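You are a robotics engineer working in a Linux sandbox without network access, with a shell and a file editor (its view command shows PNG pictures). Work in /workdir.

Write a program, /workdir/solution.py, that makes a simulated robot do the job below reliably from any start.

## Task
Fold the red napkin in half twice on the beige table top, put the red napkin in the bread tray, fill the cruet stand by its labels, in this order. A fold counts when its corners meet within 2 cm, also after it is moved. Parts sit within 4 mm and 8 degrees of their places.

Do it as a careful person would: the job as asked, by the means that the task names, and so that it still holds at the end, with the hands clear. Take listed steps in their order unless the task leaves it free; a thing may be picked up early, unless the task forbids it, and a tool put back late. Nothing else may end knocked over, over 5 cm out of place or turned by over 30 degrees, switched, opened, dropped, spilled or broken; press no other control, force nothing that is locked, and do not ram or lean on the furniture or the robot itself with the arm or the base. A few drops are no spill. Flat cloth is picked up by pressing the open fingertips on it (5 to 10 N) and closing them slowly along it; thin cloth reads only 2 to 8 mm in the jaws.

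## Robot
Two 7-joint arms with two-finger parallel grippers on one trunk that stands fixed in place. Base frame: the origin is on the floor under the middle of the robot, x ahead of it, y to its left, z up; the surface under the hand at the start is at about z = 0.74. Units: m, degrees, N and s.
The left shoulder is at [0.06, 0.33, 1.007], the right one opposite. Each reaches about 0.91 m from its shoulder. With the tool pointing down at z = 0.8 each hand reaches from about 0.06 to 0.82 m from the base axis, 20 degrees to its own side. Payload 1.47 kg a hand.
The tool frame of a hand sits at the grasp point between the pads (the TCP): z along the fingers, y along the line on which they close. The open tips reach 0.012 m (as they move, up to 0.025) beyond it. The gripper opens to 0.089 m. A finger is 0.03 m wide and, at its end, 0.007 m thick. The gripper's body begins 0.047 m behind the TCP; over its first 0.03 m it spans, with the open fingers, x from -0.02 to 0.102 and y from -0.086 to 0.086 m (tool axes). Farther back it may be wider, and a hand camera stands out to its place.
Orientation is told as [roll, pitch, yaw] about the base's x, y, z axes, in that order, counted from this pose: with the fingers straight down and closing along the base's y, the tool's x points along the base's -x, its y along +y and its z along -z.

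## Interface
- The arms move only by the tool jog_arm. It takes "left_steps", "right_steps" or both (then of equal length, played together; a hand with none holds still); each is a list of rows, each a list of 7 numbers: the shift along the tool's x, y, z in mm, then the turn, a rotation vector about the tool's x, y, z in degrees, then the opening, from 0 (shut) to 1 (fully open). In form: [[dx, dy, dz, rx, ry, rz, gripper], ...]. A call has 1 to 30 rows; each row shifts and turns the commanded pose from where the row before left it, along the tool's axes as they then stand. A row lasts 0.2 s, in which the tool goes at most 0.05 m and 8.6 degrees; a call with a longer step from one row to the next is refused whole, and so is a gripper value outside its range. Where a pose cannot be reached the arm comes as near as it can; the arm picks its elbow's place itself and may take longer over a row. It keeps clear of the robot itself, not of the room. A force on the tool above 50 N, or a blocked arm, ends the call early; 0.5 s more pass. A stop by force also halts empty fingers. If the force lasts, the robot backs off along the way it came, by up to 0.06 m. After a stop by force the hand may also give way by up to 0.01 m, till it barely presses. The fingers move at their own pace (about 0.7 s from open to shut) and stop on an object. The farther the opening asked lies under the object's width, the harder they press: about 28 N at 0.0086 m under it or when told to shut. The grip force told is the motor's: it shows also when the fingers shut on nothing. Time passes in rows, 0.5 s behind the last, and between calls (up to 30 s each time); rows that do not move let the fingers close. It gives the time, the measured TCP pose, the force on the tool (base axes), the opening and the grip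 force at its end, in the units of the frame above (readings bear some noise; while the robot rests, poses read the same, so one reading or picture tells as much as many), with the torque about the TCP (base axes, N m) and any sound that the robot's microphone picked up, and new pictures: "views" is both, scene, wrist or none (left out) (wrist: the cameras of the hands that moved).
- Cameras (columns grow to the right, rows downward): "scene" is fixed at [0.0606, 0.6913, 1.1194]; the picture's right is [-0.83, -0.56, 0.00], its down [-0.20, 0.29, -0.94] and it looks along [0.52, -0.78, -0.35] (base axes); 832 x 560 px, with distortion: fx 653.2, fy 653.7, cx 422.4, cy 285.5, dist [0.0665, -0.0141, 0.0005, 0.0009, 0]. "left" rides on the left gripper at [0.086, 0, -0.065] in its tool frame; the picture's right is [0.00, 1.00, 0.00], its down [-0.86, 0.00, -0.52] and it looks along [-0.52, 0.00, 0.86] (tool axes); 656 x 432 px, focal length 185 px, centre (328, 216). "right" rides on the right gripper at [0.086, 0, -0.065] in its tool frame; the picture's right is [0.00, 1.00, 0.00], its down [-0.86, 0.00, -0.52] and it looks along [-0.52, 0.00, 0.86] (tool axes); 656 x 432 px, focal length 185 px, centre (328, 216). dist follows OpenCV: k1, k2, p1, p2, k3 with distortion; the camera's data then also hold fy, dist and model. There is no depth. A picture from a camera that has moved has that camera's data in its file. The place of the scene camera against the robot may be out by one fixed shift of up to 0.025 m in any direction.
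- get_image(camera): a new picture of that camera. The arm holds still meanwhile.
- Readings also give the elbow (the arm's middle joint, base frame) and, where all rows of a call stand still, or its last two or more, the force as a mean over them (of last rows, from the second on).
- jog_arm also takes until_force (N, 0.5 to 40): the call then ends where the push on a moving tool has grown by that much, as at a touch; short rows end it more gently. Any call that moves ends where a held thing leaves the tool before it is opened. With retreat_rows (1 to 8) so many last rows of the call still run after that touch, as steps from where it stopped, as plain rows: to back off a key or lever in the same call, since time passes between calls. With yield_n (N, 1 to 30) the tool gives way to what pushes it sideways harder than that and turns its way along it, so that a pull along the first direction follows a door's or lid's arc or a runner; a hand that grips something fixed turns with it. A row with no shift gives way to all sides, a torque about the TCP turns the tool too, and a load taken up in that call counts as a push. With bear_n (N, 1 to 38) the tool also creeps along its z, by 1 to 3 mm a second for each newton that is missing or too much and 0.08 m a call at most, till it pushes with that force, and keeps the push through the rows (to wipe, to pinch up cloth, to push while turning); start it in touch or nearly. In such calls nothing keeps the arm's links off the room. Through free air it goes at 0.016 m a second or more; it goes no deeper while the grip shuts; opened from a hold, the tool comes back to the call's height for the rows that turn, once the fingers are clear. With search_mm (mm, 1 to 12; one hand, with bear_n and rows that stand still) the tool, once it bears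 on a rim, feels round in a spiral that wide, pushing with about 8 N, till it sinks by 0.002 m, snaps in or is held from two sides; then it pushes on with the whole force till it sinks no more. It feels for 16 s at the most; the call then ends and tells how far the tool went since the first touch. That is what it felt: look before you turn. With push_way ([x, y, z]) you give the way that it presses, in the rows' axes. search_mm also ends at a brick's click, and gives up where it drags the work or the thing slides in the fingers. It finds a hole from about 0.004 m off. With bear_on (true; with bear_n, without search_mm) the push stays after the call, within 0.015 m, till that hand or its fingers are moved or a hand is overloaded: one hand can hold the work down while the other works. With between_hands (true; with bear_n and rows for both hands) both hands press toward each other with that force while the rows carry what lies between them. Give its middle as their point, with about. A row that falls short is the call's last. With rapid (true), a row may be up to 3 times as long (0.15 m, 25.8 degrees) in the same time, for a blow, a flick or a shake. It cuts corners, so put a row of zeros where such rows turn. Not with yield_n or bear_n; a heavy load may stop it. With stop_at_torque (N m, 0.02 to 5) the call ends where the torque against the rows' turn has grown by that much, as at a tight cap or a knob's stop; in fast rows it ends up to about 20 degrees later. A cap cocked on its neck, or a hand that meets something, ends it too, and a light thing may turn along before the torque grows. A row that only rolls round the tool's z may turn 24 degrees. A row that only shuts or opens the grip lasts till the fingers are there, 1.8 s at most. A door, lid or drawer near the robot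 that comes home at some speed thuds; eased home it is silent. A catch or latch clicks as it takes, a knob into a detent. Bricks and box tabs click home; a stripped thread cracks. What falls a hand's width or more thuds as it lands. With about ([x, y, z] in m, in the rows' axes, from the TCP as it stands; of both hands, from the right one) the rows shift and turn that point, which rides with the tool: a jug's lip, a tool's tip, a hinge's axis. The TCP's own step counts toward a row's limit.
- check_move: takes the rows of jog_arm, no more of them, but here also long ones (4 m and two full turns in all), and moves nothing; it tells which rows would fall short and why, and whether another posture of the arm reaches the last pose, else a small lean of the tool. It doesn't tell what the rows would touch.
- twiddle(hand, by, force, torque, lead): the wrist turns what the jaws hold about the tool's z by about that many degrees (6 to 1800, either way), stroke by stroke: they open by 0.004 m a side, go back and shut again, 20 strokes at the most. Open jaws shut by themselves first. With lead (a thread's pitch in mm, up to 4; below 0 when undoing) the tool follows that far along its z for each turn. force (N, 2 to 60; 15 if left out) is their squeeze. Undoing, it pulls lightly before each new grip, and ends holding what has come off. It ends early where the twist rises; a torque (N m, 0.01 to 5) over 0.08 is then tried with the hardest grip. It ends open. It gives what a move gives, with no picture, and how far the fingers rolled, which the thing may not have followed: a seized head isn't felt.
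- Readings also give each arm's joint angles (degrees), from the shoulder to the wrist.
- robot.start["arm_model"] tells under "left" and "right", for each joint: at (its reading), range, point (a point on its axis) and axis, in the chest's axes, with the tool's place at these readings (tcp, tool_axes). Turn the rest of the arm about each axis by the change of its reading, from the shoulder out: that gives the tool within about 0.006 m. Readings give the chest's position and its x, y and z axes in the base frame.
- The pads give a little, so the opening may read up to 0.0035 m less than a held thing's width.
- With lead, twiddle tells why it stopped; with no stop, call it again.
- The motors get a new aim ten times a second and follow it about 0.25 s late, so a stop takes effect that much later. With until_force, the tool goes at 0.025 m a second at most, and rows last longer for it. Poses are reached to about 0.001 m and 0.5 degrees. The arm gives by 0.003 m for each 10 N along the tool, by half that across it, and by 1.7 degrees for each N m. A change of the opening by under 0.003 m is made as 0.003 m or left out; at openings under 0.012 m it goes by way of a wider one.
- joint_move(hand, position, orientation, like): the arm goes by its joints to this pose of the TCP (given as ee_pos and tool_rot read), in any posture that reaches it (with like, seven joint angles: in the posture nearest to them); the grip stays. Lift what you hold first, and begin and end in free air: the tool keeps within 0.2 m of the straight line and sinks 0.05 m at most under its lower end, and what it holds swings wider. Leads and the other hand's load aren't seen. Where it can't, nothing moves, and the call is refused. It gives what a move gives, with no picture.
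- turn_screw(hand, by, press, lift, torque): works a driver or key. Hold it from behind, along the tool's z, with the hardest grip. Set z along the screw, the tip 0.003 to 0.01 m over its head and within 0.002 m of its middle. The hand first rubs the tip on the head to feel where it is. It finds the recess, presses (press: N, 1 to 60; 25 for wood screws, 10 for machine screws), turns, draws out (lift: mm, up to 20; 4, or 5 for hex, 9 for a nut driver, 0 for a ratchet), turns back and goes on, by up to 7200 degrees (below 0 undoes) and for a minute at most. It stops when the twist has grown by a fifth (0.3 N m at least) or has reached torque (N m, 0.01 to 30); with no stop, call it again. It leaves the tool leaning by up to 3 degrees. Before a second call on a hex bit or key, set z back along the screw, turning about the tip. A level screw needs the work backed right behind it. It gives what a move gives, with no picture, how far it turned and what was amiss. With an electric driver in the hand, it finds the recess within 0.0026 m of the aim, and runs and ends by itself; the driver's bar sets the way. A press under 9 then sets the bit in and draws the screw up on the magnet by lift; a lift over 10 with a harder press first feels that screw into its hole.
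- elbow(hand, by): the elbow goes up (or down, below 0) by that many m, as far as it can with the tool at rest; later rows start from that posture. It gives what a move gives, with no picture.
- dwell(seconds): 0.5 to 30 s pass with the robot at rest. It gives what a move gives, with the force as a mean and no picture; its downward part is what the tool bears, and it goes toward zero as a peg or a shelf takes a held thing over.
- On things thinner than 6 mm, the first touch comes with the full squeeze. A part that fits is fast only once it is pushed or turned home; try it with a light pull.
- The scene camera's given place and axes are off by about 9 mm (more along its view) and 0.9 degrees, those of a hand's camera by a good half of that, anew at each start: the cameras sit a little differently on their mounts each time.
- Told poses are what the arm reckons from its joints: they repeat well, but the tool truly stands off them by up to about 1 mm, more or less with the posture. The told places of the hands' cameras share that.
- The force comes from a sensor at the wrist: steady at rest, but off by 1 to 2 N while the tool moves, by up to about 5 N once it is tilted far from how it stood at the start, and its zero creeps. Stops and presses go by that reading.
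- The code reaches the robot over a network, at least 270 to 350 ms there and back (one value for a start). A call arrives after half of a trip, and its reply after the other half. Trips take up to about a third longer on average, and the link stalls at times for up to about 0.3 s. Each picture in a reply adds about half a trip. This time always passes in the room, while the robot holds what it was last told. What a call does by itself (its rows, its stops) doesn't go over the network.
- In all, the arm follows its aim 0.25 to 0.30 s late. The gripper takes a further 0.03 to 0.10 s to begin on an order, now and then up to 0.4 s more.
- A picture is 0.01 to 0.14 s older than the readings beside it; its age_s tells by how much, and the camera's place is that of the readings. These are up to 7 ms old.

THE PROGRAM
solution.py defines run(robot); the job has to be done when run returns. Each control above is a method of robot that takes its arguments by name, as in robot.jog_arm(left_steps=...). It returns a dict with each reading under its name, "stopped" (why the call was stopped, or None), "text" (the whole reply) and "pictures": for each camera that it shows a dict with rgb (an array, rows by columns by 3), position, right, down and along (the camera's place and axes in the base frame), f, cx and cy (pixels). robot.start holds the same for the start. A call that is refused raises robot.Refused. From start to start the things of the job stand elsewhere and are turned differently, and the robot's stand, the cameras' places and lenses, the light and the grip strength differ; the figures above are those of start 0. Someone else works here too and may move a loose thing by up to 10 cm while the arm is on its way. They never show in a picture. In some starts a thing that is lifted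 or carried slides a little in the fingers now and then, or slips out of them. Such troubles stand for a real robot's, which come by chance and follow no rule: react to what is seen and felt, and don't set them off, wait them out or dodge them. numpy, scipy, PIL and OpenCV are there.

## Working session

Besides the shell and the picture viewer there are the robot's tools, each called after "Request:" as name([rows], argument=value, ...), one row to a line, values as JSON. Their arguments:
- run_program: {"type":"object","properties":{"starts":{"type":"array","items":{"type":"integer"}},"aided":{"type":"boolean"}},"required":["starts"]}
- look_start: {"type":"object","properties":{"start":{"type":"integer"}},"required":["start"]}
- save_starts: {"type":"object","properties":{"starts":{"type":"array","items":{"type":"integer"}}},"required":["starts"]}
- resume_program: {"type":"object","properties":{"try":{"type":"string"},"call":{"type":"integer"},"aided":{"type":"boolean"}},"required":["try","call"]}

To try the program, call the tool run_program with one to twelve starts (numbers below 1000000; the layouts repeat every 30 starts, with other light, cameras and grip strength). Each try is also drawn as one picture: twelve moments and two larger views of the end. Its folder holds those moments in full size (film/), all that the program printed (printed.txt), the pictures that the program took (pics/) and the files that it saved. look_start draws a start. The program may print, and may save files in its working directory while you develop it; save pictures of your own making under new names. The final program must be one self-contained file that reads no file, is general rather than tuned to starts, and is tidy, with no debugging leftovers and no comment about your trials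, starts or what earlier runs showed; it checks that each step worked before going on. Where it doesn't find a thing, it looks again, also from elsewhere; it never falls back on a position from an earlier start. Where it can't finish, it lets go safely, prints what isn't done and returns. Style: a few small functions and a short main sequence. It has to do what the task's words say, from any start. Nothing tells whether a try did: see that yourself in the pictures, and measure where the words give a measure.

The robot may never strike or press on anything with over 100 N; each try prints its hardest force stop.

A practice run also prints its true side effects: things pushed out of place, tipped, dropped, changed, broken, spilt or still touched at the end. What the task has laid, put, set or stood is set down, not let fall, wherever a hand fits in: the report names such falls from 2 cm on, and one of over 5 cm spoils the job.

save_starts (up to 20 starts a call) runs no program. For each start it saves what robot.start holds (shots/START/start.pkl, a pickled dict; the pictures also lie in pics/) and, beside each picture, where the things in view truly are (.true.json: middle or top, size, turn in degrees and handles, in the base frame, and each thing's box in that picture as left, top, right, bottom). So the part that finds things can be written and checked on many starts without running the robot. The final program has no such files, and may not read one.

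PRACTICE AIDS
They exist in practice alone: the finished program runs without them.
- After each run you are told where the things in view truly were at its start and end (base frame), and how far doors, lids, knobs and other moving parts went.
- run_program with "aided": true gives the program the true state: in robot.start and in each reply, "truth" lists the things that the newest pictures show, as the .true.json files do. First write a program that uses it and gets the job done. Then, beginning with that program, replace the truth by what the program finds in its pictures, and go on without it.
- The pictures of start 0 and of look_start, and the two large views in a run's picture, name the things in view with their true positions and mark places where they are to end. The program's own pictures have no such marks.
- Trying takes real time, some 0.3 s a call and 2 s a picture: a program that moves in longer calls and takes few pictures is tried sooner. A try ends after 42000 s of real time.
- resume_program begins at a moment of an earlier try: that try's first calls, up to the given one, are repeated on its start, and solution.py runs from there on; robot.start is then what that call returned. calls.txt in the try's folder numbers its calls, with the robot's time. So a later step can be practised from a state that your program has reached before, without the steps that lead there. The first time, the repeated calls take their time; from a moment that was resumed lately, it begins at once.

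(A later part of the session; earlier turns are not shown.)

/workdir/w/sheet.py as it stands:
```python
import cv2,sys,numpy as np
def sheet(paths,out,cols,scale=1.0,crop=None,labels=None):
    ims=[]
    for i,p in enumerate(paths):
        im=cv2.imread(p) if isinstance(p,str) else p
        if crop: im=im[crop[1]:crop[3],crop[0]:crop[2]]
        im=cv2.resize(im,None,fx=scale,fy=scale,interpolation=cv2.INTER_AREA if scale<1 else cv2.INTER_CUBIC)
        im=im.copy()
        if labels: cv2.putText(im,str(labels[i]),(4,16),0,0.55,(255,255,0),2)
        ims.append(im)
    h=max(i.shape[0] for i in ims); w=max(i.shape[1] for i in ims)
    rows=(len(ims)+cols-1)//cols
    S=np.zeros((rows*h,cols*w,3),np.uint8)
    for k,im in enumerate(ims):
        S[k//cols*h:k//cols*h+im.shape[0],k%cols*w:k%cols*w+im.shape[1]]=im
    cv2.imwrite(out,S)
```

```bash
cd /workdir; python3 -c "
import json,pickle,numpy as np
for s in list(range(33))+[60]:
    T={}
    for c in ['scene','left','right']:
        for t in json.load(open(f'shots/{s}/pics/000_{c}.true.json'))['things']: T[t['name']]=t
    d=pickle.load(open(f'shots/{s}/start.pkl','rb'))
    n=T['red napkin']
    print(s,n['own_corners'],n['top_z'],d['left_ee_pos'],d['left_tool_rot'],d['right_ee_pos'],d['right_tool_rot'],d['chest position'],d['pictures']['scene']['position'],d['pictures']['left']['f'],d['pictures']['left']['rgb'].shape)
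    for k in T:
        if k.startswith('cruet set') or k.startswith('drink'): print('   ',T[k])
"
python3 -c "
import sys; sys.path.insert(0,'w')
from sheet import sheet
sheet(['shots/7/pics/000_scene.png'],'w/a.png',1,3.5,crop=(240,0,580,320))
sheet([f'shots/{i}/pics/000_{c}.png' for i in (1,5,13,22) for c in ('right','left')],'w/b.jpg',2,1.2)
"
```

```text
0 [[0.366, 0.164, 0.757], [0.454, 0.118, 0.741], [0.6, 0.097, 0.741], [0.422, 0.185, 0.765]] 0.807 [0.4369, 0.1529, 1.0165] [0.1, -0.1, 0.0] [0.4034, -0.2275, 1.0318] [0.0, -0.1, 0.0] [-0.0, 0.0001, 1.007] [0.0606 0.6913 1.1194] 184.6 (432, 656, 3)
1 [[0.457, 0.264, 0.741], [0.476, 0.171, 0.741], [0.603, 0.084, 0.741], [0.451, 0.238, 0.762]] 0.794 [0.4176, 0.1992, 1.0706] [0.1, -0.1, 0.0] [0.4309, -0.1694, 1.0511] [0.0, -0.1, 0.0] [0.0001, 0.0, 1.0071] [0.3214 0.8684 1.1885] 184.6 (432, 656, 3)
2 [[0.439, 0.245, 0.741], [0.483, 0.132, 0.742], [0.54, 0.003, 0.741], [0.455, 0.18, 0.783]] 0.803 [0.4086, 0.2178, 1.0455] [0.0, 0.0, 0.1] [0.427, -0.1792, 1.0362] [0.0, -0.1, 0.2] [-0.0001, 0.0001, 1.007] [0.1327 0.8812 1.0832] 184.6 (432, 656, 3)
3 [[0.35, 0.122, 0.741], [0.433, 0.074, 0.741], [0.56, 0.084, 0.741], [0.43, 0.146, 0.768]] 0.807 [0.4337, 0.1616, 1.0121] [0.0, 0.0, 0.1] [0.398, -0.237, 1.09] [-0.1, -0.1, 0.0] [-0.0001, -0.0, 1.0071] [0.2095 0.794  1.0903] 184.6 (432, 656, 3)
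4 [[0.482, 0.213, 0.741], [0.521, 0.121, 0.742], [0.597, 0.065, 0.741], [0.531, 0.183, 0.772]] 0.804 [0.443, 0.1362, 1.0166] [-0.1, 0.0, 0.2] [0.4069, -0.2201, 1.046] [-0.2, 0.0, 0.1] [0.0, 0.0, 1.0071] [0.2283 0.801  1.2608] 184.6 (432, 656, 3)
5 [[0.464, 0.149, 0.741], [0.516, 0.055, 0.741], [0.602, -0.012, 0.741], [0.682, 0.09, 0.741]] 0.799 [0.4561, 0.0771, 1.044] [0.0, 0.0, 0.0] [0.3665, -0.2821, 1.0893] [0.0, 0.0, 0.1] [-0.0, -0.0002, 1.007] [0.0577 0.6388 1.147 ] 184.6 (432, 656, 3)
6 [[0.4, 0.183, 0.744], [0.448, 0.089, 0.741], [0.546, 0.035, 0.741], [0.468, 0.093, 0.758]] 0.807 [0.4476, 0.1186, 1.0223] [0.0, 0.0, 0.1] [0.3873, -0.2541, 1.0646] [0.1, 0.1, 0.0] [-0.0001, -0.0001, 1.0068] [0.114  0.7348 1.1028] 184.6 (432, 656, 3)
7 [[0.394, 0.142, 0.741], [0.496, 0.097, 0.741], [0.602, 0.099, 0.741], [0.483, 0.119, 0.775]] 0.814 [0.4279, 0.1762, 1.0261] [0.0, 0.0, 0.0] [0.3855, -0.2565, 1.0523] [0.0, -0.1, -0.1] [0.0001, -0.0001, 1.0072] [0.3072 0.018  1.8205] 184.6 (432, 656, 3)
8 [[0.389, 0.176, 0.745], [0.433, 0.081, 0.74], [0.526, 0.013, 0.741], [0.428, 0.127, 0.794]] 0.811 [0.4537, 0.093, 1.0406] [0.1, 0.1, 0.1] [0.3731, -0.2742, 1.0698] [-0.1, 0.0, 0.0] [0.0001, 0.0, 1.007] [0.1439 0.7626 1.0611] 184.6 (432, 656, 3)
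9 [[0.401, 0.16, 0.753], [0.453, 0.075, 0.741], [0.574, -0.003, 0.743], [0.442, 0.101, 0.789]] 0.814 [0.4473, 0.1181, 1.0487] [0.0, 0.0, 0.0] [0.3912, -0.2476, 1.0894] [0.0, -0.1, -0.1] [-0.0001, 0.0001, 1.0069] [0.01   0.7086 1.0815] 184.6 (432, 656, 3)
10 [[0.368, 0.147, 0.748], [0.453, 0.091, 0.742], [0.57, 0.037, 0.741], [0.421, 0.119, 0.773]] 0.815 [0.4372, 0.1517, 1.0412] [0.0, 0.1, 0.0] [0.4151, -0.2043, 1.0832] [0.0, 0.0, 0.0] [-0.0, -0.0001, 1.0069] [0.098  0.7396 1.2123] 184.6 (432, 656, 3)
11 [[0.343, 0.159, 0.741], [0.401, 0.073, 0.74], [0.515, 0.021, 0.741], [0.408, 0.085, 0.783]] 0.796 [0.4767, 0.1223, 1.0454] [0.0, 0.1, 0.1] [0.3787, -0.2659, 1.0896] [0.0, -0.1, 0.1] [-0.0002, -0.0, 1.0072] [0.0988 0.6982 1.2743] 184.6 (432, 656, 3)
12 [[0.526, 0.22, 0.742], [0.575, 0.131, 0.741], [0.663, 0.012, 0.776], [0.552, 0.167, 0.786]] 0.802 [0.4487, 0.1129, 1.0227] [0.0, 0.0, 0.0] [0.4984, -0.2234, 0.9816] [0.0, 0.0, 0.1] [0.0001, -0.0002, 1.007] [0.1742 0.7449 1.0885] 184.6 (432, 656, 3)
13 [[0.352, 0.255, 0.749], [0.43, 0.173, 0.741], [0.53, 0.142, 0.741], [0.408, 0.207, 0.782]] 0.799 [0.4365, 0.1522, 1.0539] [0.0, 0.1, 0.1] [0.4053, -0.2231, 1.0818] [0.0, 0.0, 0.0] [0.0, -0.0, 1.0068] [0.1725 0.8235 1.2583] 184.6 (432, 656, 3)
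14 [[0.304, 0.144, 0.751], [0.37, 0.093, 0.741], [0.492, 0.019, 0.741], [0.353, 0.138, 0.785]] 0.791 [0.4289, 0.174, 1.048] [0.0, 0.0, 0.1] [0.4361, -0.2563, 1.0205] [0.0, 0.0, 0.1] [-0.0002, -0.0, 1.0071] [0.2142 0.8538 1.2236] 184.6 (432, 656, 3)
    {'name': 'drinks fridge door', 'centre': [0.33, -0.687, 0.956], 'handles': [[0.26, -0.435, 1.08]], 'moves': 'turns', 'axis': [0.0, 0.0, 1.0], 'pivot': [0.33, -0.978, 0.955], 'now': 0.0, 'shut_open': [0.0, 112.0], 'box': [0, 0, 264, 142]}
15 [[0.4, 0.266, 0.759], [0.472, 0.192, 0.741], [0.584, 0.123, 0.741], [0.462, 0.236, 0.772]] 0.802 [0.4208, 0.1931, 1.0395] [0.0, 0.0, 0.1] [0.4111, -0.2131, 1.0419] [-0.1, -0.1, 0.0] [-0.0001, 0.0, 1.007] [0.2212 0.8758 1.184 ] 184.6 (432, 656, 3)
    {'name': 'drinks fridge door', 'centre': [0.43, -0.637, 0.956], 'handles': [[0.36, -0.385, 1.08]], 'moves': 'turns', 'axis': [0.0, 0.0, 1.0], 'pivot': [0.43, -0.928, 0.955], 'now': 0.0, 'shut_open': [0.0, 112.0], 'box': [0, 122, 275, 432]}
16 [[0.364, 0.133, 0.741], [0.444, 0.067, 0.741], [0.575, 0.016, 0.741], [0.44, 0.131, 0.765]] 0.799 [0.4376, 0.151, 1.0194] [0.0, 0.0, 0.0] [0.4081, -0.2184, 1.0712] [-0.1, -0.1, 0.1] [-0.0001, 0.0001, 1.007] [0.2087 0.8922 1.0672] 184.6 (432, 656, 3)
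17 [[0.465, 0.278, 0.76], [0.532, 0.192, 0.741], [0.619, 0.13, 0.741], [0.526, 0.249, 0.773]] 0.808 [0.3998, 0.2334, 1.0898] [0.0, -0.1, 0.0] [0.3668, -0.5874, 1.0376] [0.0, 0.0, 0.0] [-0.0001, 0.0, 1.0071] [0.2581 0.8177 1.1937] 184.6 (432, 656, 3)
    {'name': 'drinks fridge door', 'centre': [0.48, -0.637, 0.956], 'handles': [[0.41, -0.385, 1.08]], 'moves': 'turns', 'axis': [0.0, 0.0, 1.0], 'pivot': [0.48, -0.928, 0.955], 'now': 0.0, 'shut_open': [0.0, 112.0], 'box': [0, 144, 656, 432]}
    {'name': 'drink can', 'centre': [0.748, -0.459, 0.852], 'size': [0.066, 0.066, 0.115], 'yaw': -90.0, 'tilt': 0, 'foot_top_z': [0.794, 0.909], 'box': [366, 301, 403, 359]}
18 [[0.339, 0.199, 0.748], [0.389, 0.103, 0.742], [0.506, 0.021, 0.741], [0.404, 0.146, 0.757]] 0.816 [0.4466, 0.122, 0.9969] [0.2, -0.1, -0.1] [0.4051, -0.2233, 1.0896] [0.0, 0.0, 0.0] [0.0002, -0.0001, 1.007] [0.0793 0.7168 1.1985] 184.6 (432, 656, 3)
19 [[0.42, 0.214, 0.748], [0.493, 0.136, 0.741], [0.626, 0.076, 0.741], [0.464, 0.164, 0.783]] 0.81 [0.4559, 0.08, 0.9873] [0.0, 0.0, 0.0] [0.389, -0.2505, 1.0896] [-0.1, -0.1, 0.1] [0.0001, 0.0001, 1.007] [0.214  0.8059 1.1507] 184.6 (432, 656, 3)
20 [[0.28, 0.202, 0.746], [0.355, 0.133, 0.742], [0.439, 0.124, 0.749], [0.336, 0.167, 0.778]] 0.822 [0.421, 0.1921, 1.0366] [0.0, 0.0, 0.0] [0.2428, -0.686, 1.0079] [0.1, 0.0, 0.0] [-0.0001, -0.0, 1.007] [0.0962 0.7729 1.1427] 184.6 (432, 656, 3)
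    {'name': 'drinks fridge door', 'centre': [0.33, -0.687, 0.956], 'handles': [[0.26, -0.435, 1.08]], 'moves': 'turns', 'axis': [0.0, 0.0, 1.0], 'pivot': [0.33, -0.978, 0.955], 'now': 0.0, 'shut_open': [0.0, 112.0], 'box': [0, 143, 656, 432]}
    {'name': 'drink can', 'centre': [0.598, -0.509, 0.852], 'size': [0.066, 0.066, 0.115], 'yaw': -90.0, 'tilt': 0, 'foot_top_z': [0.794, 0.909], 'box': [386, 306, 423, 371]}
21 [[0.434, 0.283, 0.741], [0.489, 0.196, 0.741], [0.603, 0.142, 0.741], [0.475, 0.231, 0.786]] 0.798 [0.3844, 0.0734, 1.084] [0.0, 0.0, 0.0] [0.3969, -0.2397, 1.0899] [0.0, -0.2, -0.1] [0.0001, -0.0001, 1.0069] [0.119  0.7971 1.0583] 184.6 (432, 656, 3)
22 [[0.492, 0.372, 0.741], [0.566, 0.281, 0.741], [0.71, 0.228, 0.741], [0.573, 0.349, 0.769]] 0.823 [0.4577, 0.2552, 0.9861] [0.0, 0.0, 0.1] [0.3883, -0.5594, 1.111] [0.0, 0.0, 0.1] [-0.0, -0.0, 1.0069] [0.3078 0.8911 1.196 ] 184.6 (432, 656, 3)
    {'name': 'drinks fridge door', 'centre': [0.48, -0.588, 0.956], 'handles': [[0.41, -0.335, 1.08]], 'moves': 'turns', 'axis': [0.0, 0.0, 1.0], 'pivot': [0.48, -0.878, 0.955], 'now': 0.0, 'shut_open': [0.0, 112.0], 'box': [0, 139, 656, 432]}
    {'name': 'drink can', 'centre': [0.749, -0.5, 0.852], 'size': [0.066, 0.066, 0.115], 'yaw': -92.0, 'tilt': 0, 'foot_top_z': [0.794, 0.909], 'box': [337, 278, 364, 322]}
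23 [[0.403, 0.202, 0.749], [0.47, 0.114, 0.741], [0.575, 0.026, 0.741], [0.432, 0.12, 0.773]] 0.796 [0.3671, 0.1355, 1.1075] [0.2, 0.0, -0.1] [0.3353, -0.2026, 1.1208] [0.0, 0.0, 0.0] [-0.0, 0.0001, 1.007] [0.2353 0.8152 1.3194] 184.6 (432, 656, 3)
24 [[0.467, 0.176, 0.746], [0.53, 0.098, 0.741], [0.651, 0.014, 0.741], [0.54, 0.163, 0.75]] 0.804 [0.4509, 0.1049, 1.0129] [0.0, 0.0, 0.1] [0.3827, -0.2604, 1.0895] [-0.1, -0.1, 0.0] [0.0, 0.0001, 1.0069] [0.3806 0.8003 1.256 ] 184.6 (432, 656, 3)
25 [[0.347, 0.203, 0.744], [0.393, 0.099, 0.741], [0.498, 0.08, 0.741], [0.436, 0.111, 0.759]] 0.808 [0.3688, 0.1322, 1.0774] [0.1, 0.0, 0.0] [0.4564, -0.2915, 0.9989] [0.2, -0.2, -0.1] [0.0001, -0.0001, 1.007] [0.2425 0.7973 1.2173] 184.6 (432, 656, 3)
26 [[0.403, 0.232, 0.744], [0.444, 0.142, 0.742], [0.529, 0.096, 0.741], [0.491, 0.181, 0.766]] 0.814 [0.3792, 0.1008, 1.0772] [-0.1, -0.1, 0.1] [0.4304, -0.1688, 1.0749] [0.1, -0.1, 0.1] [-0.0, 0.0002, 1.0069] [0.1043 0.7721 1.1273] 184.6 (432, 656, 3)
27 [[0.456, 0.148, 0.758], [0.531, 0.089, 0.741], [0.62, 0.005, 0.775], [0.514, 0.137, 0.784]] 0.806 [0.4236, 0.1876, 1.0823] [0.0, 0.0, 0.1] [0.3411, -0.6154, 0.9954] [-0.1, 0.0, 0.0] [-0.0, -0.0001, 1.0069] [0.0574 0.6928 1.148 ] 184.6 (432, 656, 3)
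    {'name': 'drinks fridge door', 'centre': [0.43, -0.687, 0.956], 'handles': [[0.36, -0.435, 1.08]], 'moves': 'turns', 'axis': [0.0, 0.0, 1.0], 'pivot': [0.43, -0.978, 0.955], 'now': 0.0, 'shut_open': [0.0, 112.0], 'box': [0, 141, 656, 432]}
    {'name': 'drink can', 'centre': [0.698, -0.509, 0.852], 'size': [0.066, 0.066, 0.115], 'yaw': -90.0, 'tilt': 0, 'foot_top_z': [0.794, 0.909], 'box': [358, 312, 397, 378]}
28 [[0.36, 0.158, 0.75], [0.442, 0.102, 0.741], [0.621, 0.075, 0.741], [0.411, 0.175, 0.772]] 0.799 [0.4519, 0.1005, 1.0351] [0.0, 0.0, 0.1] [0.3799, -0.2641, 1.069] [0.0, -0.1, 0.0] [0.0, 0.0, 1.0071] [0.0644 0.659  1.3039] 184.6 (432, 656, 3)
29 [[0.297, 0.242, 0.754], [0.375, 0.171, 0.741], [0.496, 0.109, 0.741], [0.371, 0.213, 0.775]] 0.796 [0.4199, 0.1947, 1.0414] [0.0, 0.1, 0.1] [0.4145, -0.2055, 1.0148] [0.0, 0.0, 0.1] [0.0, 0.0001, 1.0071] [0.2517 0.8792 1.1874] 184.6 (432, 656, 3)
    {'name': 'cruet set leaflet', 'centre': [0.792, 0.109, 0.873], 'size': [0.42, 0.193, 0.265], 'yaw': -89.0, 'tilt': 0, 'foot_top_z': [0.74, 1.005], 'box': [360, 269, 614, 424]}
30 [[0.366, 0.164, 0.757], [0.454, 0.118, 0.741], [0.6, 0.097, 0.741], [0.422, 0.185, 0.765]] 0.807 [0.455, 0.0833, 1.044] [0.0, 0.0, 0.0] [0.4424, -0.2628, 0.9908] [0.1, 0.0, 0.0] [-0.0001, -0.0, 1.007] [0.0933 0.7304 1.0519] 184.6 (432, 656, 3)
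31 [[0.457, 0.264, 0.741], [0.476, 0.171, 0.741], [0.603, 0.084, 0.741], [0.451, 0.238, 0.762]] 0.794 [0.4232, 0.1856, 1.0194] [-0.1, 0.0, 0.0] [0.4269, -0.1793, 1.0346] [0.0, -0.1, 0.0] [0.0, -0.0, 1.0069] [0.2021 0.793  1.246 ] 184.6 (432, 656, 3)
32 [[0.439, 0.245, 0.741], [0.483, 0.132, 0.742], [0.54, 0.003, 0.741], [0.455, 0.18, 0.783]] 0.803 [0.424, 0.1849, 1.0694] [0.0, 0.0, 0.1] [0.4263, -0.1804, 1.001] [0.0, 0.0, 0.0] [-0.0001, -0.0001, 1.007] [0.0358 0.808  1.1303] 184.6 (432, 656, 3)
60 [[0.366, 0.164, 0.757], [0.454, 0.118, 0.741], [0.6, 0.097, 0.741], [0.422, 0.185, 0.765]] 0.807 [0.4511, 0.1028, 1.0332] [0.0, 0.0, 0.0] [0.3867, -0.2555, 1.09] [0.1, -0.2, 0.0] [-0.0, 0.0001, 1.0069] [0.4186 0.8664 1.1172] 184.6 (432, 656, 3)
```

View /workdir/w/a.png

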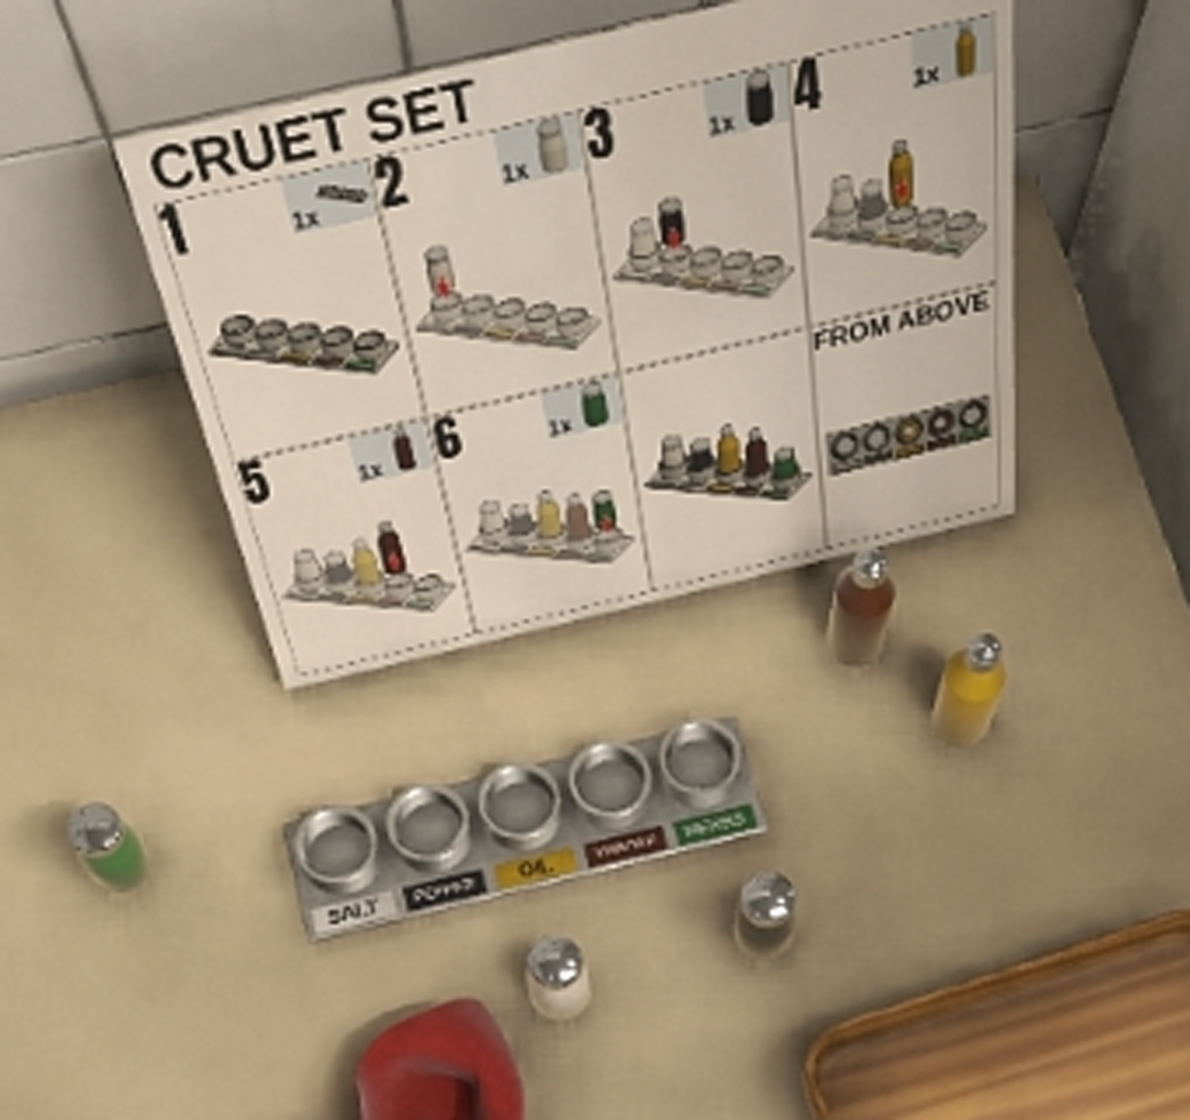

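View /workdir/w/b.jpg

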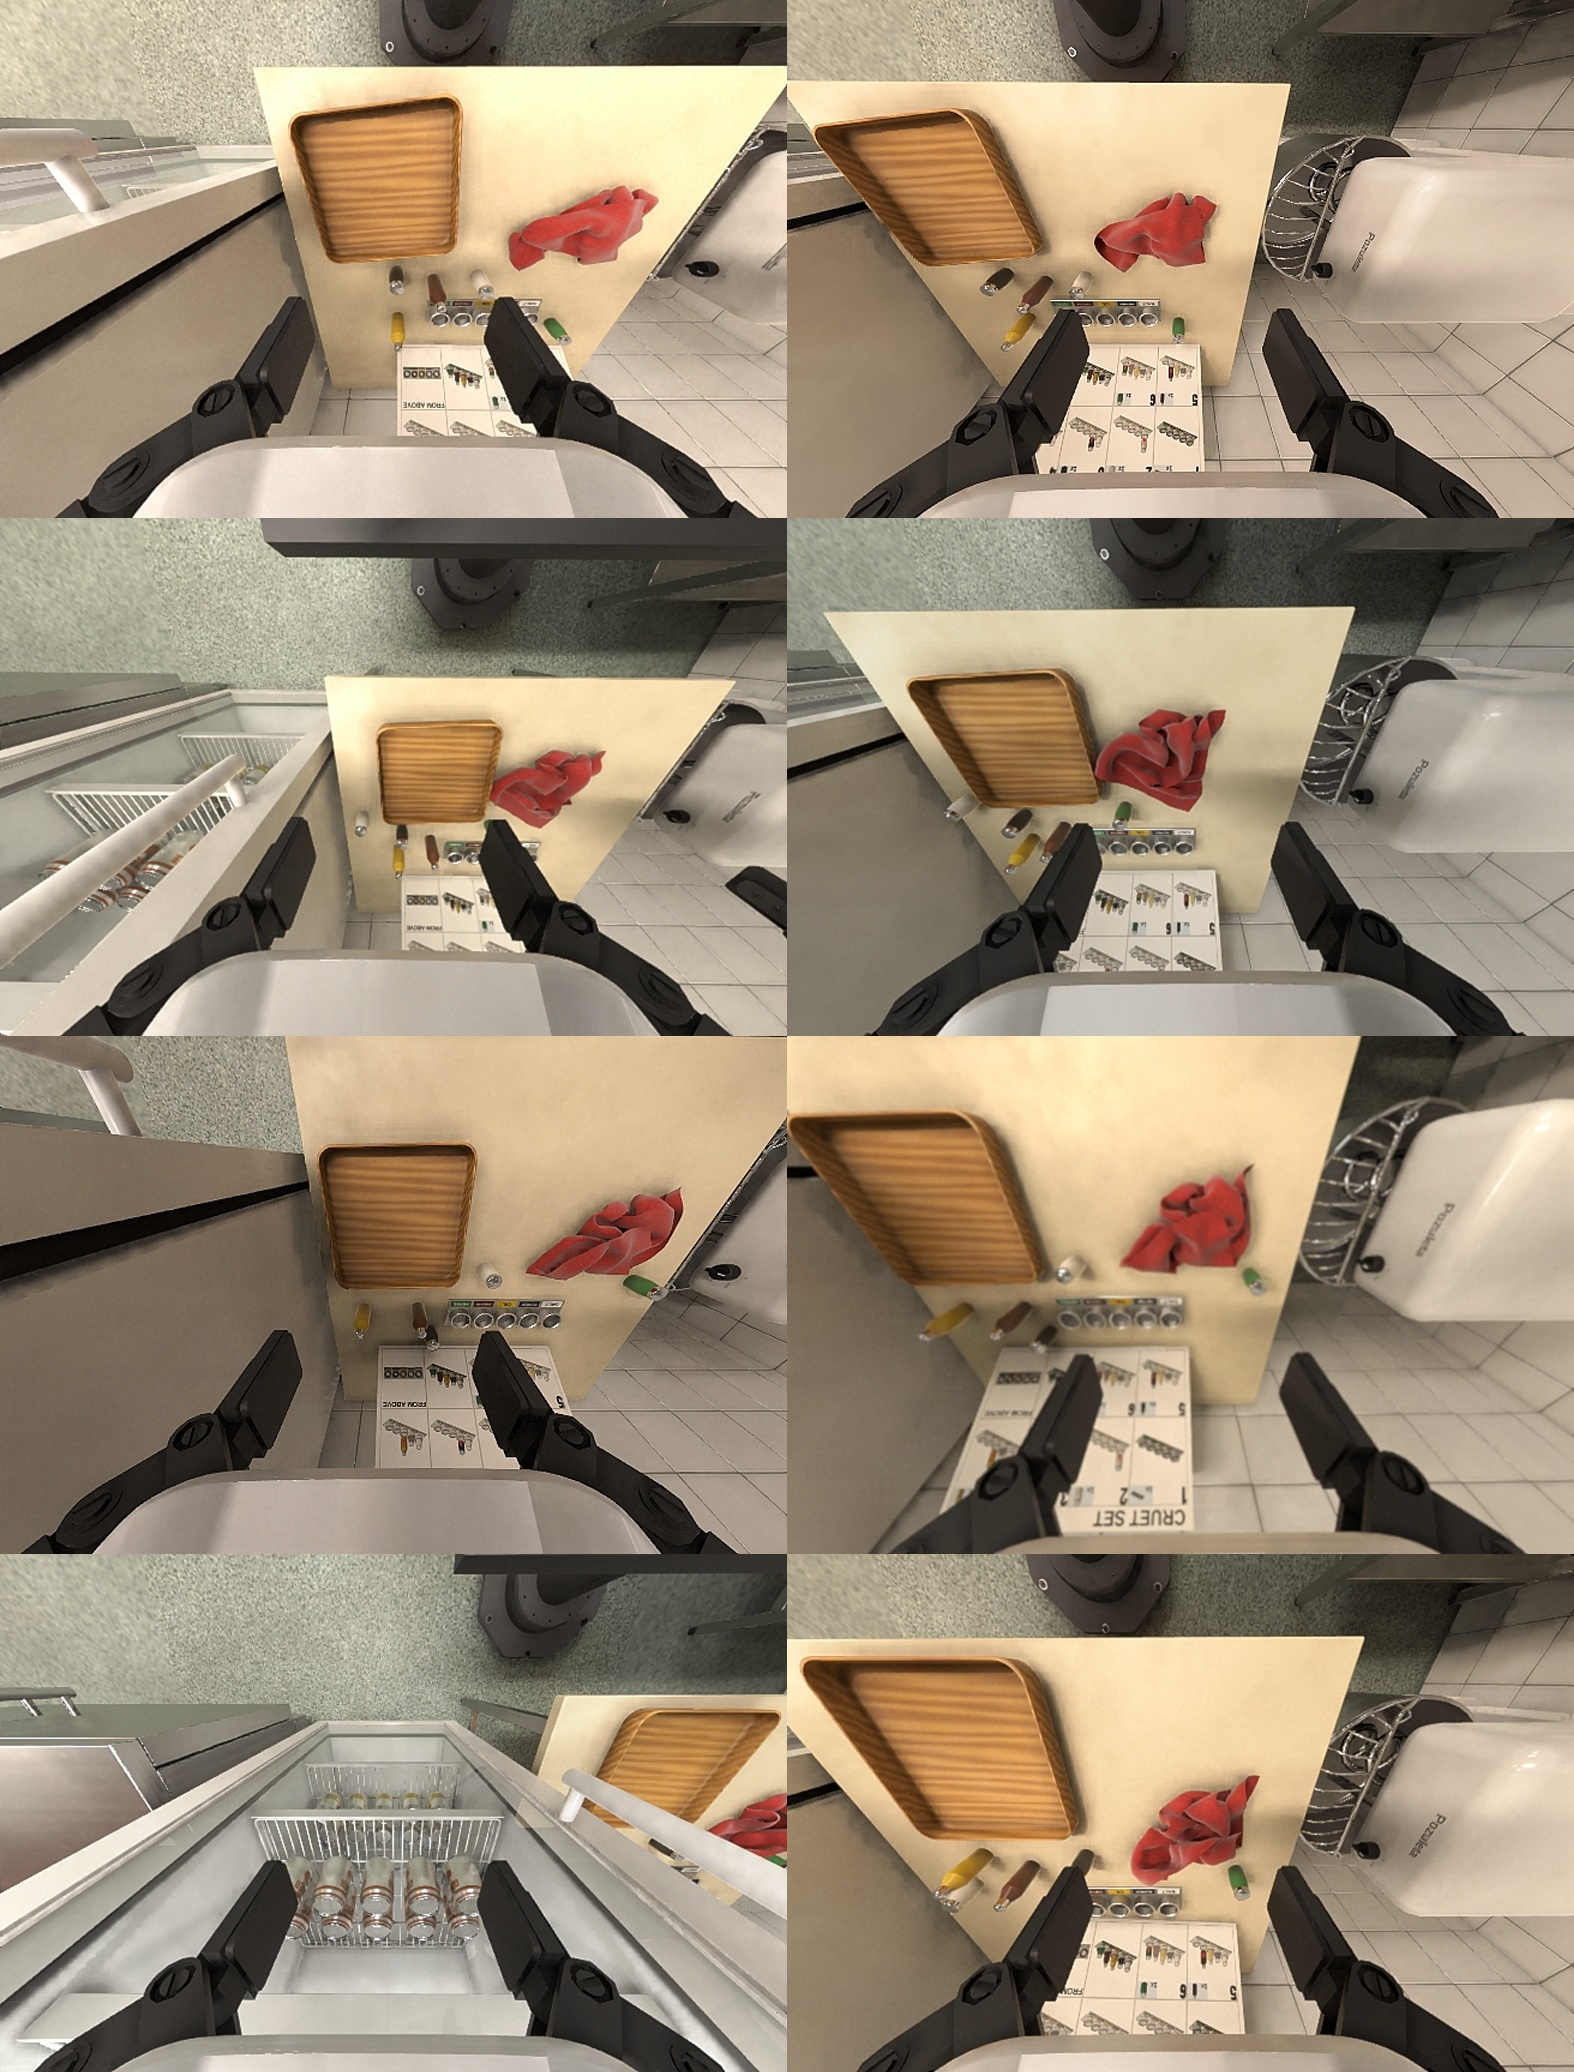

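```bash
cd /workdir; cat > w/lib0.py <<'E'
import numpy as np, cv2, pickle, time, os
from scipy.spatial.transform import Rotation as Rot
R0=np.diag([-1.,1.,-1.])
def rpy(r=0,p=0,y=0): return Rot.from_euler('xyz',[r,p,y],degrees=True).as_matrix()@R0
class Bot:
    def __init__(s,robot):
        s.r=robot; s.last=robot.start; s.n=0; s.truth={}
        s.grip={h:min(1,robot.start[h+'_grip_width']/0.0887) if robot.start[h+'_grip_force']<1 else 0 for h in('left','right')}
        s.take(robot.start)
    def take(s,o):
        if 'left_ee_pos' in o: s.last=o
        tr=o.get('truth')
        if tr:
            for t in (tr['things'] if isinstance(tr,dict) else tr): s.truth[t['name']]=t
        if o.get('stopped'): print('STOPPED',o['stopped'])
        return o
    def pose(s,h): return np.array(s.last[h+'_ee_pos']),rpy(*s.last[h+'_tool_rot'])
    def rows(s,h,way,step=0.04,turn=8,n=None):
        p,R=s.pose(h); g=s.grip[h]; out=[]
        for w in way:
            q=p if w[0] is None else np.array(w[0],float); S=R if len(w)<2 or w[1] is None else w[1]; g1=g if len(w)<3 or w[2] is None else w[2]
            rv=Rot.from_matrix(R.T@S).as_rotvec()
            k=max(1,int(np.ceil(max(np.linalg.norm(q-p)/step,np.degrees(np.linalg.norm(rv))/turn))))
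            if len(w)>3: k=max(k,w[3])
            if n: k=n
            for i in range(k):
                out.append([*(R.T@(q-p)/k*1000),*np.degrees(rv/k),g+(g1-g)*(i+1)/k]); R=R@Rot.from_rotvec(rv/k).as_matrix()
            p,g=q,g1
        return out
    def go(s,left=None,right=None,step=0.04,turn=8,**kw):
        ways={h:w for h,w in(('left',left),('right',right)) if w}
        rows={h:s.rows(h,w,step,turn) for h,w in ways.items()}
        n=max(map(len,rows.values()))
        for h in rows:
            if len(ways[h])==1: rows[h]=s.rows(h,ways[h],n=n)
            rows[h]+= [[0]*6+[rows[h][-1][6]]]*(n-len(rows[h]))
        for i in range(0,n,30):
            o=s.take(s.r.jog_arm(**{h+'_steps':[[float(x) for x in r[:6]]+[float(min(1,max(0,r[6])))] for r in rows[h][i:i+30]] for h in rows},**kw))
            for h in rows: s.grip[h]=rows[h][min(n,i+30)-1][6]
            if o['stopped']: break
        return o
    def shot(s,cam,tag=''):
        o=s.take(s.r.get_image(camera=cam)); p=o['pictures'][cam]
        pickle.dump(dict(pic=p,truth=dict(s.truth),last={k:v for k,v in s.last.items() if k not in('pictures',)}),open(f'shot_{s.n:03d}_{cam}{tag}.pkl','wb')); s.n+=1
        return p
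    def say(s,h,tag=''):
        o=s.last; print(tag,h,'t',o['time'],o[h+'_ee_pos'],o[h+'_tool_rot'],'F',o[h+'_wrist_force'],'w',o[h+'_grip_width'],o[h+'_grip_force'],'q',o[h+'_joint angles'])
    def nap(s,tag=''):
        n=s.truth['red napkin']; print(tag,'own',n['own_corners'],'open',n['lies_open'],'top',n['top_z'],{k:v for k,v in n.items() if k not in('own_corners','lies_open','top_z','corners','name','box','centre')})
E
cat > w/e1.py <<'E'
def run(robot):
    b=Bot(robot); t0=time.time()
    print(os.getcwd(), [a for a in dir(robot) if not a.startswith('_')])
    n=b.truth['red napkin']; c=np.array(n['centre'])
    o=b.go(left=[([c[0]-0.0,c[1],0.86],rpy(0,0,0))]); b.say('left'); print(o['text'], list(o)); print('wall',time.time()-t0)
    b.shot('left'); print('wall',time.time()-t0)
    k=np.array(n['own_corners'][2]); d=c-k; d[2]=0; d/=np.linalg.norm(d)
    yaw=np.degrees(np.arctan2(-d[1],-d[0])); g=k+d*0.015
    b.go(left=[([g[0],g[1],0.83],rpy(0,0,yaw),0.6)]); b.say('left'); b.shot('left')
    b.go(left=[([g[0],g[1],0.775],)]); b.say('left')
    o=b.go(left=[([g[0],g[1],0.74],)],step=0.004,until_force=4); b.say('left','touch'); print(o['text'][:300])
    b.shot('left')
    o=b.go(left=[(None,None,0,12)],bear_n=7); b.say('left','pinch'); print(o['text'][:300]);print('wall',time.time()-t0)
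    b.shot('left'); b.nap()
    p,R=b.pose('left')
    b.go(left=[([g[0]-.03,g[1],0.85],),([c[0],c[1],1.0],),([c[0]-.03,c[1],1.28],)],step=0.03); b.say('left','up'); print('wall',time.time()-t0)
    robot.dwell(seconds=2)
    b.shot('left'); b.shot('scene'); b.nap(); b.shot('right'); print('wall',time.time()-t0)
E
cat w/lib0.py w/e1.py > solution.py
```

```text
(no output)
```

Request:
run_program(starts=[0], aided=true)

```text
start 0: the program ran to its end; ended at 24 s after 14 calls; force stops 0; side effects: set napkin is still touched; picture: runs/003_start0/film.png
truly, at the start (base frame, m): red napkin middle [0.484, 0.128, 0.76], its own corners [[0.366, 0.164, 0.757], [0.454, 0.118, 0.741], [0.6, 0.097, 0.741], [0.422, 0.185, 0.765]], 20% lying open; beige table top top [0.66, -0.05, 0.74], turned -90.0 degrees; set basket top [0.433, -0.25, 0.744], turned -89.0 degrees; salt cellar middle [0.845, -0.327, 0.771], turned -75.0 degrees; pepper pot middle [0.484, -0.07, 0.771], turned -162.0 degrees; oil cruet middle [0.678, -0.252, 0.787], turned 99.0 degrees; vinegar cruet middle [0.734, -0.206, 0.787], turned 173.0 degrees; herb shaker middle [0.726, 0.165, 0.771], turned -127.0 degrees; bread tray middle [0.433, -0.25, 0.757], turned -89.0 degrees; cruet stand middle [0.712, -0.02, 0.752], turned -90.0 degrees
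truly, at the end (base frame, m): red napkin middle [0.429, 0.13, 1.033], its own corners [[0.439, 0.102, 0.818], [0.384, 0.102, 0.992], [0.469, 0.128, 1.249], [0.486, 0.16, 0.936]], 9% lying open; beige table top top [0.66, -0.05, 0.74], turned -90.0 degrees; set basket top [0.433, -0.25, 0.744], turned -89.0 degrees; salt cellar middle [0.845, -0.327, 0.771], turned -75.0 degrees; pepper pot middle [0.484, -0.07, 0.771], turned -162.0 degrees; oil cruet middle [0.678, -0.252, 0.787], turned 99.0 degrees; vinegar cruet middle [0.734, -0.206, 0.787], turned 173.0 degrees; herb shaker middle [0.726, 0.165, 0.771], turned -127.0 degrees; bread tray middle [0.433, -0.25, 0.757], turned -89.0 degrees
truly, parts that move: dough mixer guard turns from 0 (shut) to 80 (open) degrees: 0 at the start, 0 to 0 on the way, 0 at the end; dough mixer speed dial turns from 0 (shut) to 120 (open) degrees: 0 at the start, 0 to 0 on the way, 0 at the end
t angles: [77.3, -37.9, -46.3, 127.7, -26.7, 81.5, -138.0]
right_elbow: [0.064, -0.486, 1.261]
left joints allow a turn about the tool's z of: [20.0, -360.0]
chest position: [-0.0, 0.0001, 1.007]
chest axes: [[1.0, 0.0, 0.0], [0.0, 1.0, 0.0], [0.0, 0.0, 1.0]] ['stopped', 'text', 'time', 'left_ee_pos', 'left_tool_rot', 'left_wrist_force', 'left_moment', 'left_grip_width', 'left_grip_force', 'left_joint angles', 'left_elbow', 'right_ee_pos', 'right_tool_rot', 'right_wrist_force', 'right_moment', 'right_grip_width', 'right_grip_force', 'right_joint angles', 'right_elbow', "left joints allow a turn about the tool's z of", 'chest position', 'chest axes', 'truth', 'pictures']
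wall 4.788638591766357
wall 6.5032384395599365
 left t 3.9 [0.5852, 0.1014, 0.8294] [-0.1, 0.1, -14.6] F [-0.2, 0.2, -0.4] w 0.0536 0.0 q [31.4, 28.8, -9.1, 101.9, 5.9, 49.8, -175.0]
 left t 5.8 [0.586, 0.1006, 0.7755] [-0.2, 0.0, -14.7] F [-0.3, 0.1, -0.5] w 0.0536 0.2 q [30.2, 34.4, -7.5, 102.9, 6.5, 43.2, -175.4]
STOPPED stopped in row 6 (left hand): the force on the tool changed by as much as was asked; the commanded pose now lies on the row's line, as far along as the tool got
touch left t 7.8 [0.5866, 0.1008, 0.7641] [-0.3, -0.1, -14.7] F [0.3, -0.3, 0.6] w 0.0536 0.6 q [24.4, 35.4, -1.1, 103.0, 1.3, 41.5, -172.1]
time: 7.8
left_ee_pos: [0.5866, 0.1008, 0.7641]
left_tool_rot: [-0.3, -0.1, -14.7]
left_wrist_force: [0.3, -0.3, 0.6]
left_moment: [0.0, 0.03, 0.0]
left_grip_width: 0.0536
left_grip_force: 0.6
left_joint angles: [24.4, 35.4, -1.1, 103.0, 1.3, 41.5, -172.1]
left_elbow: [0.254, 0.2429, 1.2151]
right_e
pinch left t 14.1 [0.5875, 0.0992, 0.7661] [-0.2, -0.4, -14.9] F [0.2, -0.6, 6.4] w 0.0015 28.4 q [24.4, 35.2, -0.9, 103.0, 1.0, 41.4, -172.0]
time: 14.1
left_ee_pos: [0.5875, 0.0992, 0.7661]
left_tool_rot: [-0.2, -0.4, -14.9]
left_wrist_force: [0.2, -0.6, 6.4]
left_mean force: [-0.2, -0.95, 7.2]
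left_moment: [-0.08, 0.05, 0.03]
left_grip_width: 0.0015
left_grip_force: 28.4
left_joint angles: [24.4, 35.2, -0.9, 103.0, 1.0, 41.4, -172.0]
le
wall 75.09102725982666
 own [[0.365, 0.162, 0.756], [0.454, 0.118, 0.741], [0.599, 0.101, 0.74], [0.419, 0.184, 0.766]] open 0.2 top 0.797 {}
up left t 19.3 [0.4549, 0.1265, 1.2756] [-0.1, 0.0, -14.7] F [0.4, 0.2, -0.2] w 0.0015 27.5 q [21.7, 11.9, 7.6, 48.0, -1.7, 120.2, -166.4]
wall 113.25877213478088
 own [[0.434, 0.1, 0.819], [0.381, 0.109, 0.992], [0.469, 0.128, 1.249], [0.489, 0.151, 0.936]] open 0.09 top 1.264 {}
wall 150.58586525917053
```

```bash
cd /workdir; ls runs runs/*start0 runs/*start0/pics; cat runs/003_start0/calls.txt; head -c 1500 runs/003_start0/printed.txt
```

```text
runs:
003_start0

runs/003_start0:
calls.txt
film
film.png
pics
printed.txt
shot_000_left.pkl
shot_001_left.pkl
shot_002_left.pkl
shot_003_left.pkl
shot_004_left.pkl
shot_005_scene.pkl
shot_006_right.pkl
solution.py

runs/003_start0/pics:
000_left.json
000_left.png
000_right.json
000_right.png
000_scene.json
000_scene.png
002_left.json
002_left.png
004_left.json
004_left.png
008_left.json
008_left.png
011_left.json
011_left.png
015_left.json
015_left.png
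016_scene.json
016_scene.png
017_right.json
017_right.png
1 1.8 s jog_arm
2 2.1 s get_image
3 3.9 s jog_arm
4 4.2 s get_image
5 5.8 s jog_arm
6 7.8 s jog_arm
7 8.3 s get_image
8 14.1 s jog_arm
9 14.5 s get_image
10 19.3 s jog_arm
11 22.1 s dwell
12 22.4 s get_image
13 23.0 s get_image
14 23.5 s get_image
/workdir/runs/003_start0 ['Refused', 'start']
 left t 1.8 [0.4841, 0.1277, 0.8599] [0.1, 0.0, -0.1] F [0.1, 0.0, 0.2] w 0.0887 0.0 q [38.4, 8.6, -13.1, 125.7, 2.6, 46.1, -156.5]
time: 1.8
left_ee_pos: [0.4841, 0.1277, 0.8599]
left_tool_rot: [0.1, 0.0, -0.1]
left_wrist_force: [0.1, 0.0, 0.2]
left_moment: [0.01, 0.01, -0.01]
left_grip_width: 0.0887
left_grip_force: 0.0
left_joint angles: [38.4, 8.6, -13.1, 125.7, 2.6, 46.1, -156.5]
left_elbow: [0.141, 0.281, 1.2891]
right_ee_pos: [0.4033, -0.2274, 1.0318]
right_tool_rot: [0.0, -0.1, 0.0]
right_wrist_force: [0.0, 0.2, -0.1]
right_moment: [-0.02, 0.01, 0.01]
right_grip_width: 0.0887
right_grip_force: 0.0
right_joint angles: [77.3, -37.9, -46.3, 127.7, -26.7, 81.5, -138.0]
right_elbow: [0.064, -0.486, 1.261]
left joints allow a turn about the tool's z of: [20.0, -360.0]
chest position: [-0.0, 0.0001, 1.007]
chest axes: [[1.0, 0.0, 0.0], [0.0, 1.0, 0.0], [0.0, 0.0, 1.0]] ['stopped', 'text', 'time', 'left_ee_pos', 'left_tool_rot', 'left_wrist_force', 'left_moment', 'left_grip_width', 'left_grip_force', 'left_joint angles', 'left_elbow', 'right_ee_pos', 'right_tool_rot', 'right_wrist_force', 'right_moment', 'right_grip_width', 'right_grip_force', 'right_joint angles', 'right_elbow', "left joints allow a turn about the tool's z of", 'chest position', 'chest axes', 'truth', 'pictures']
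wall 4.788638591766357
wall 6.5032384395599365
 left t 3.9 [0.5852, 0.1014, 0.8294] [-0.1, 0.1, -14.6] F [-0.2, 0.2, -0.4] w 0.0536 0.0 q [31.4, 28.8, -
```

View /workdir/runs/003_start0/film.png

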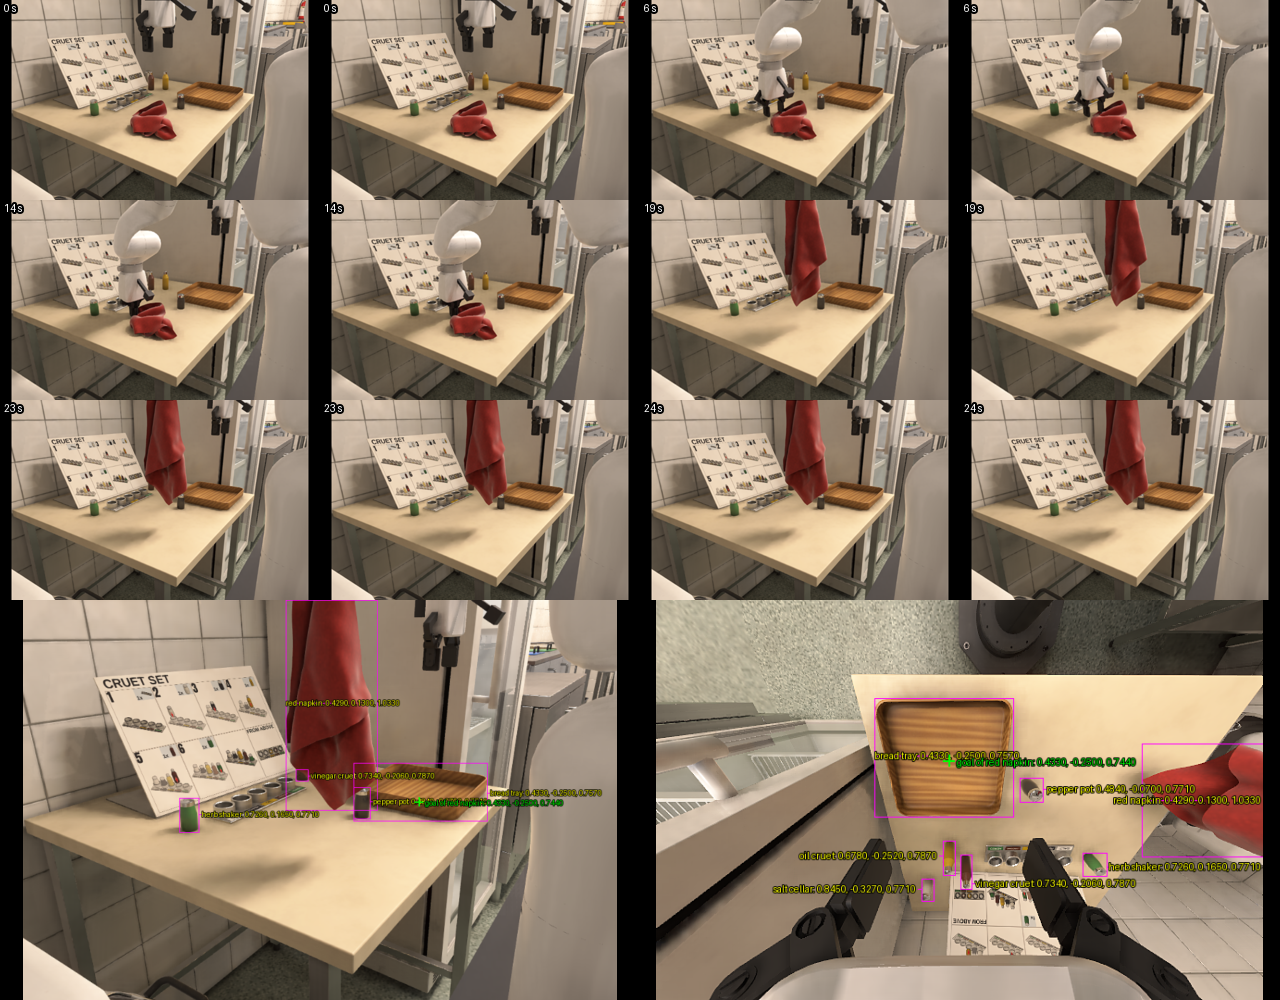

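```bash
cd /workdir; python3 -c "
import sys; sys.path.insert(0,'w')
from sheet import sheet
d='runs/003_start0/pics/'
sheet([d+x+'.png' for x in ['002_left','004_left','008_left','011_left','015_left','017_right']],'w/a.jpg',2,1.2)
"; uptime
```

```text
 21:52:16 up  1:35,  0 users,  load average: 0.00, 0.00, 0.00
```

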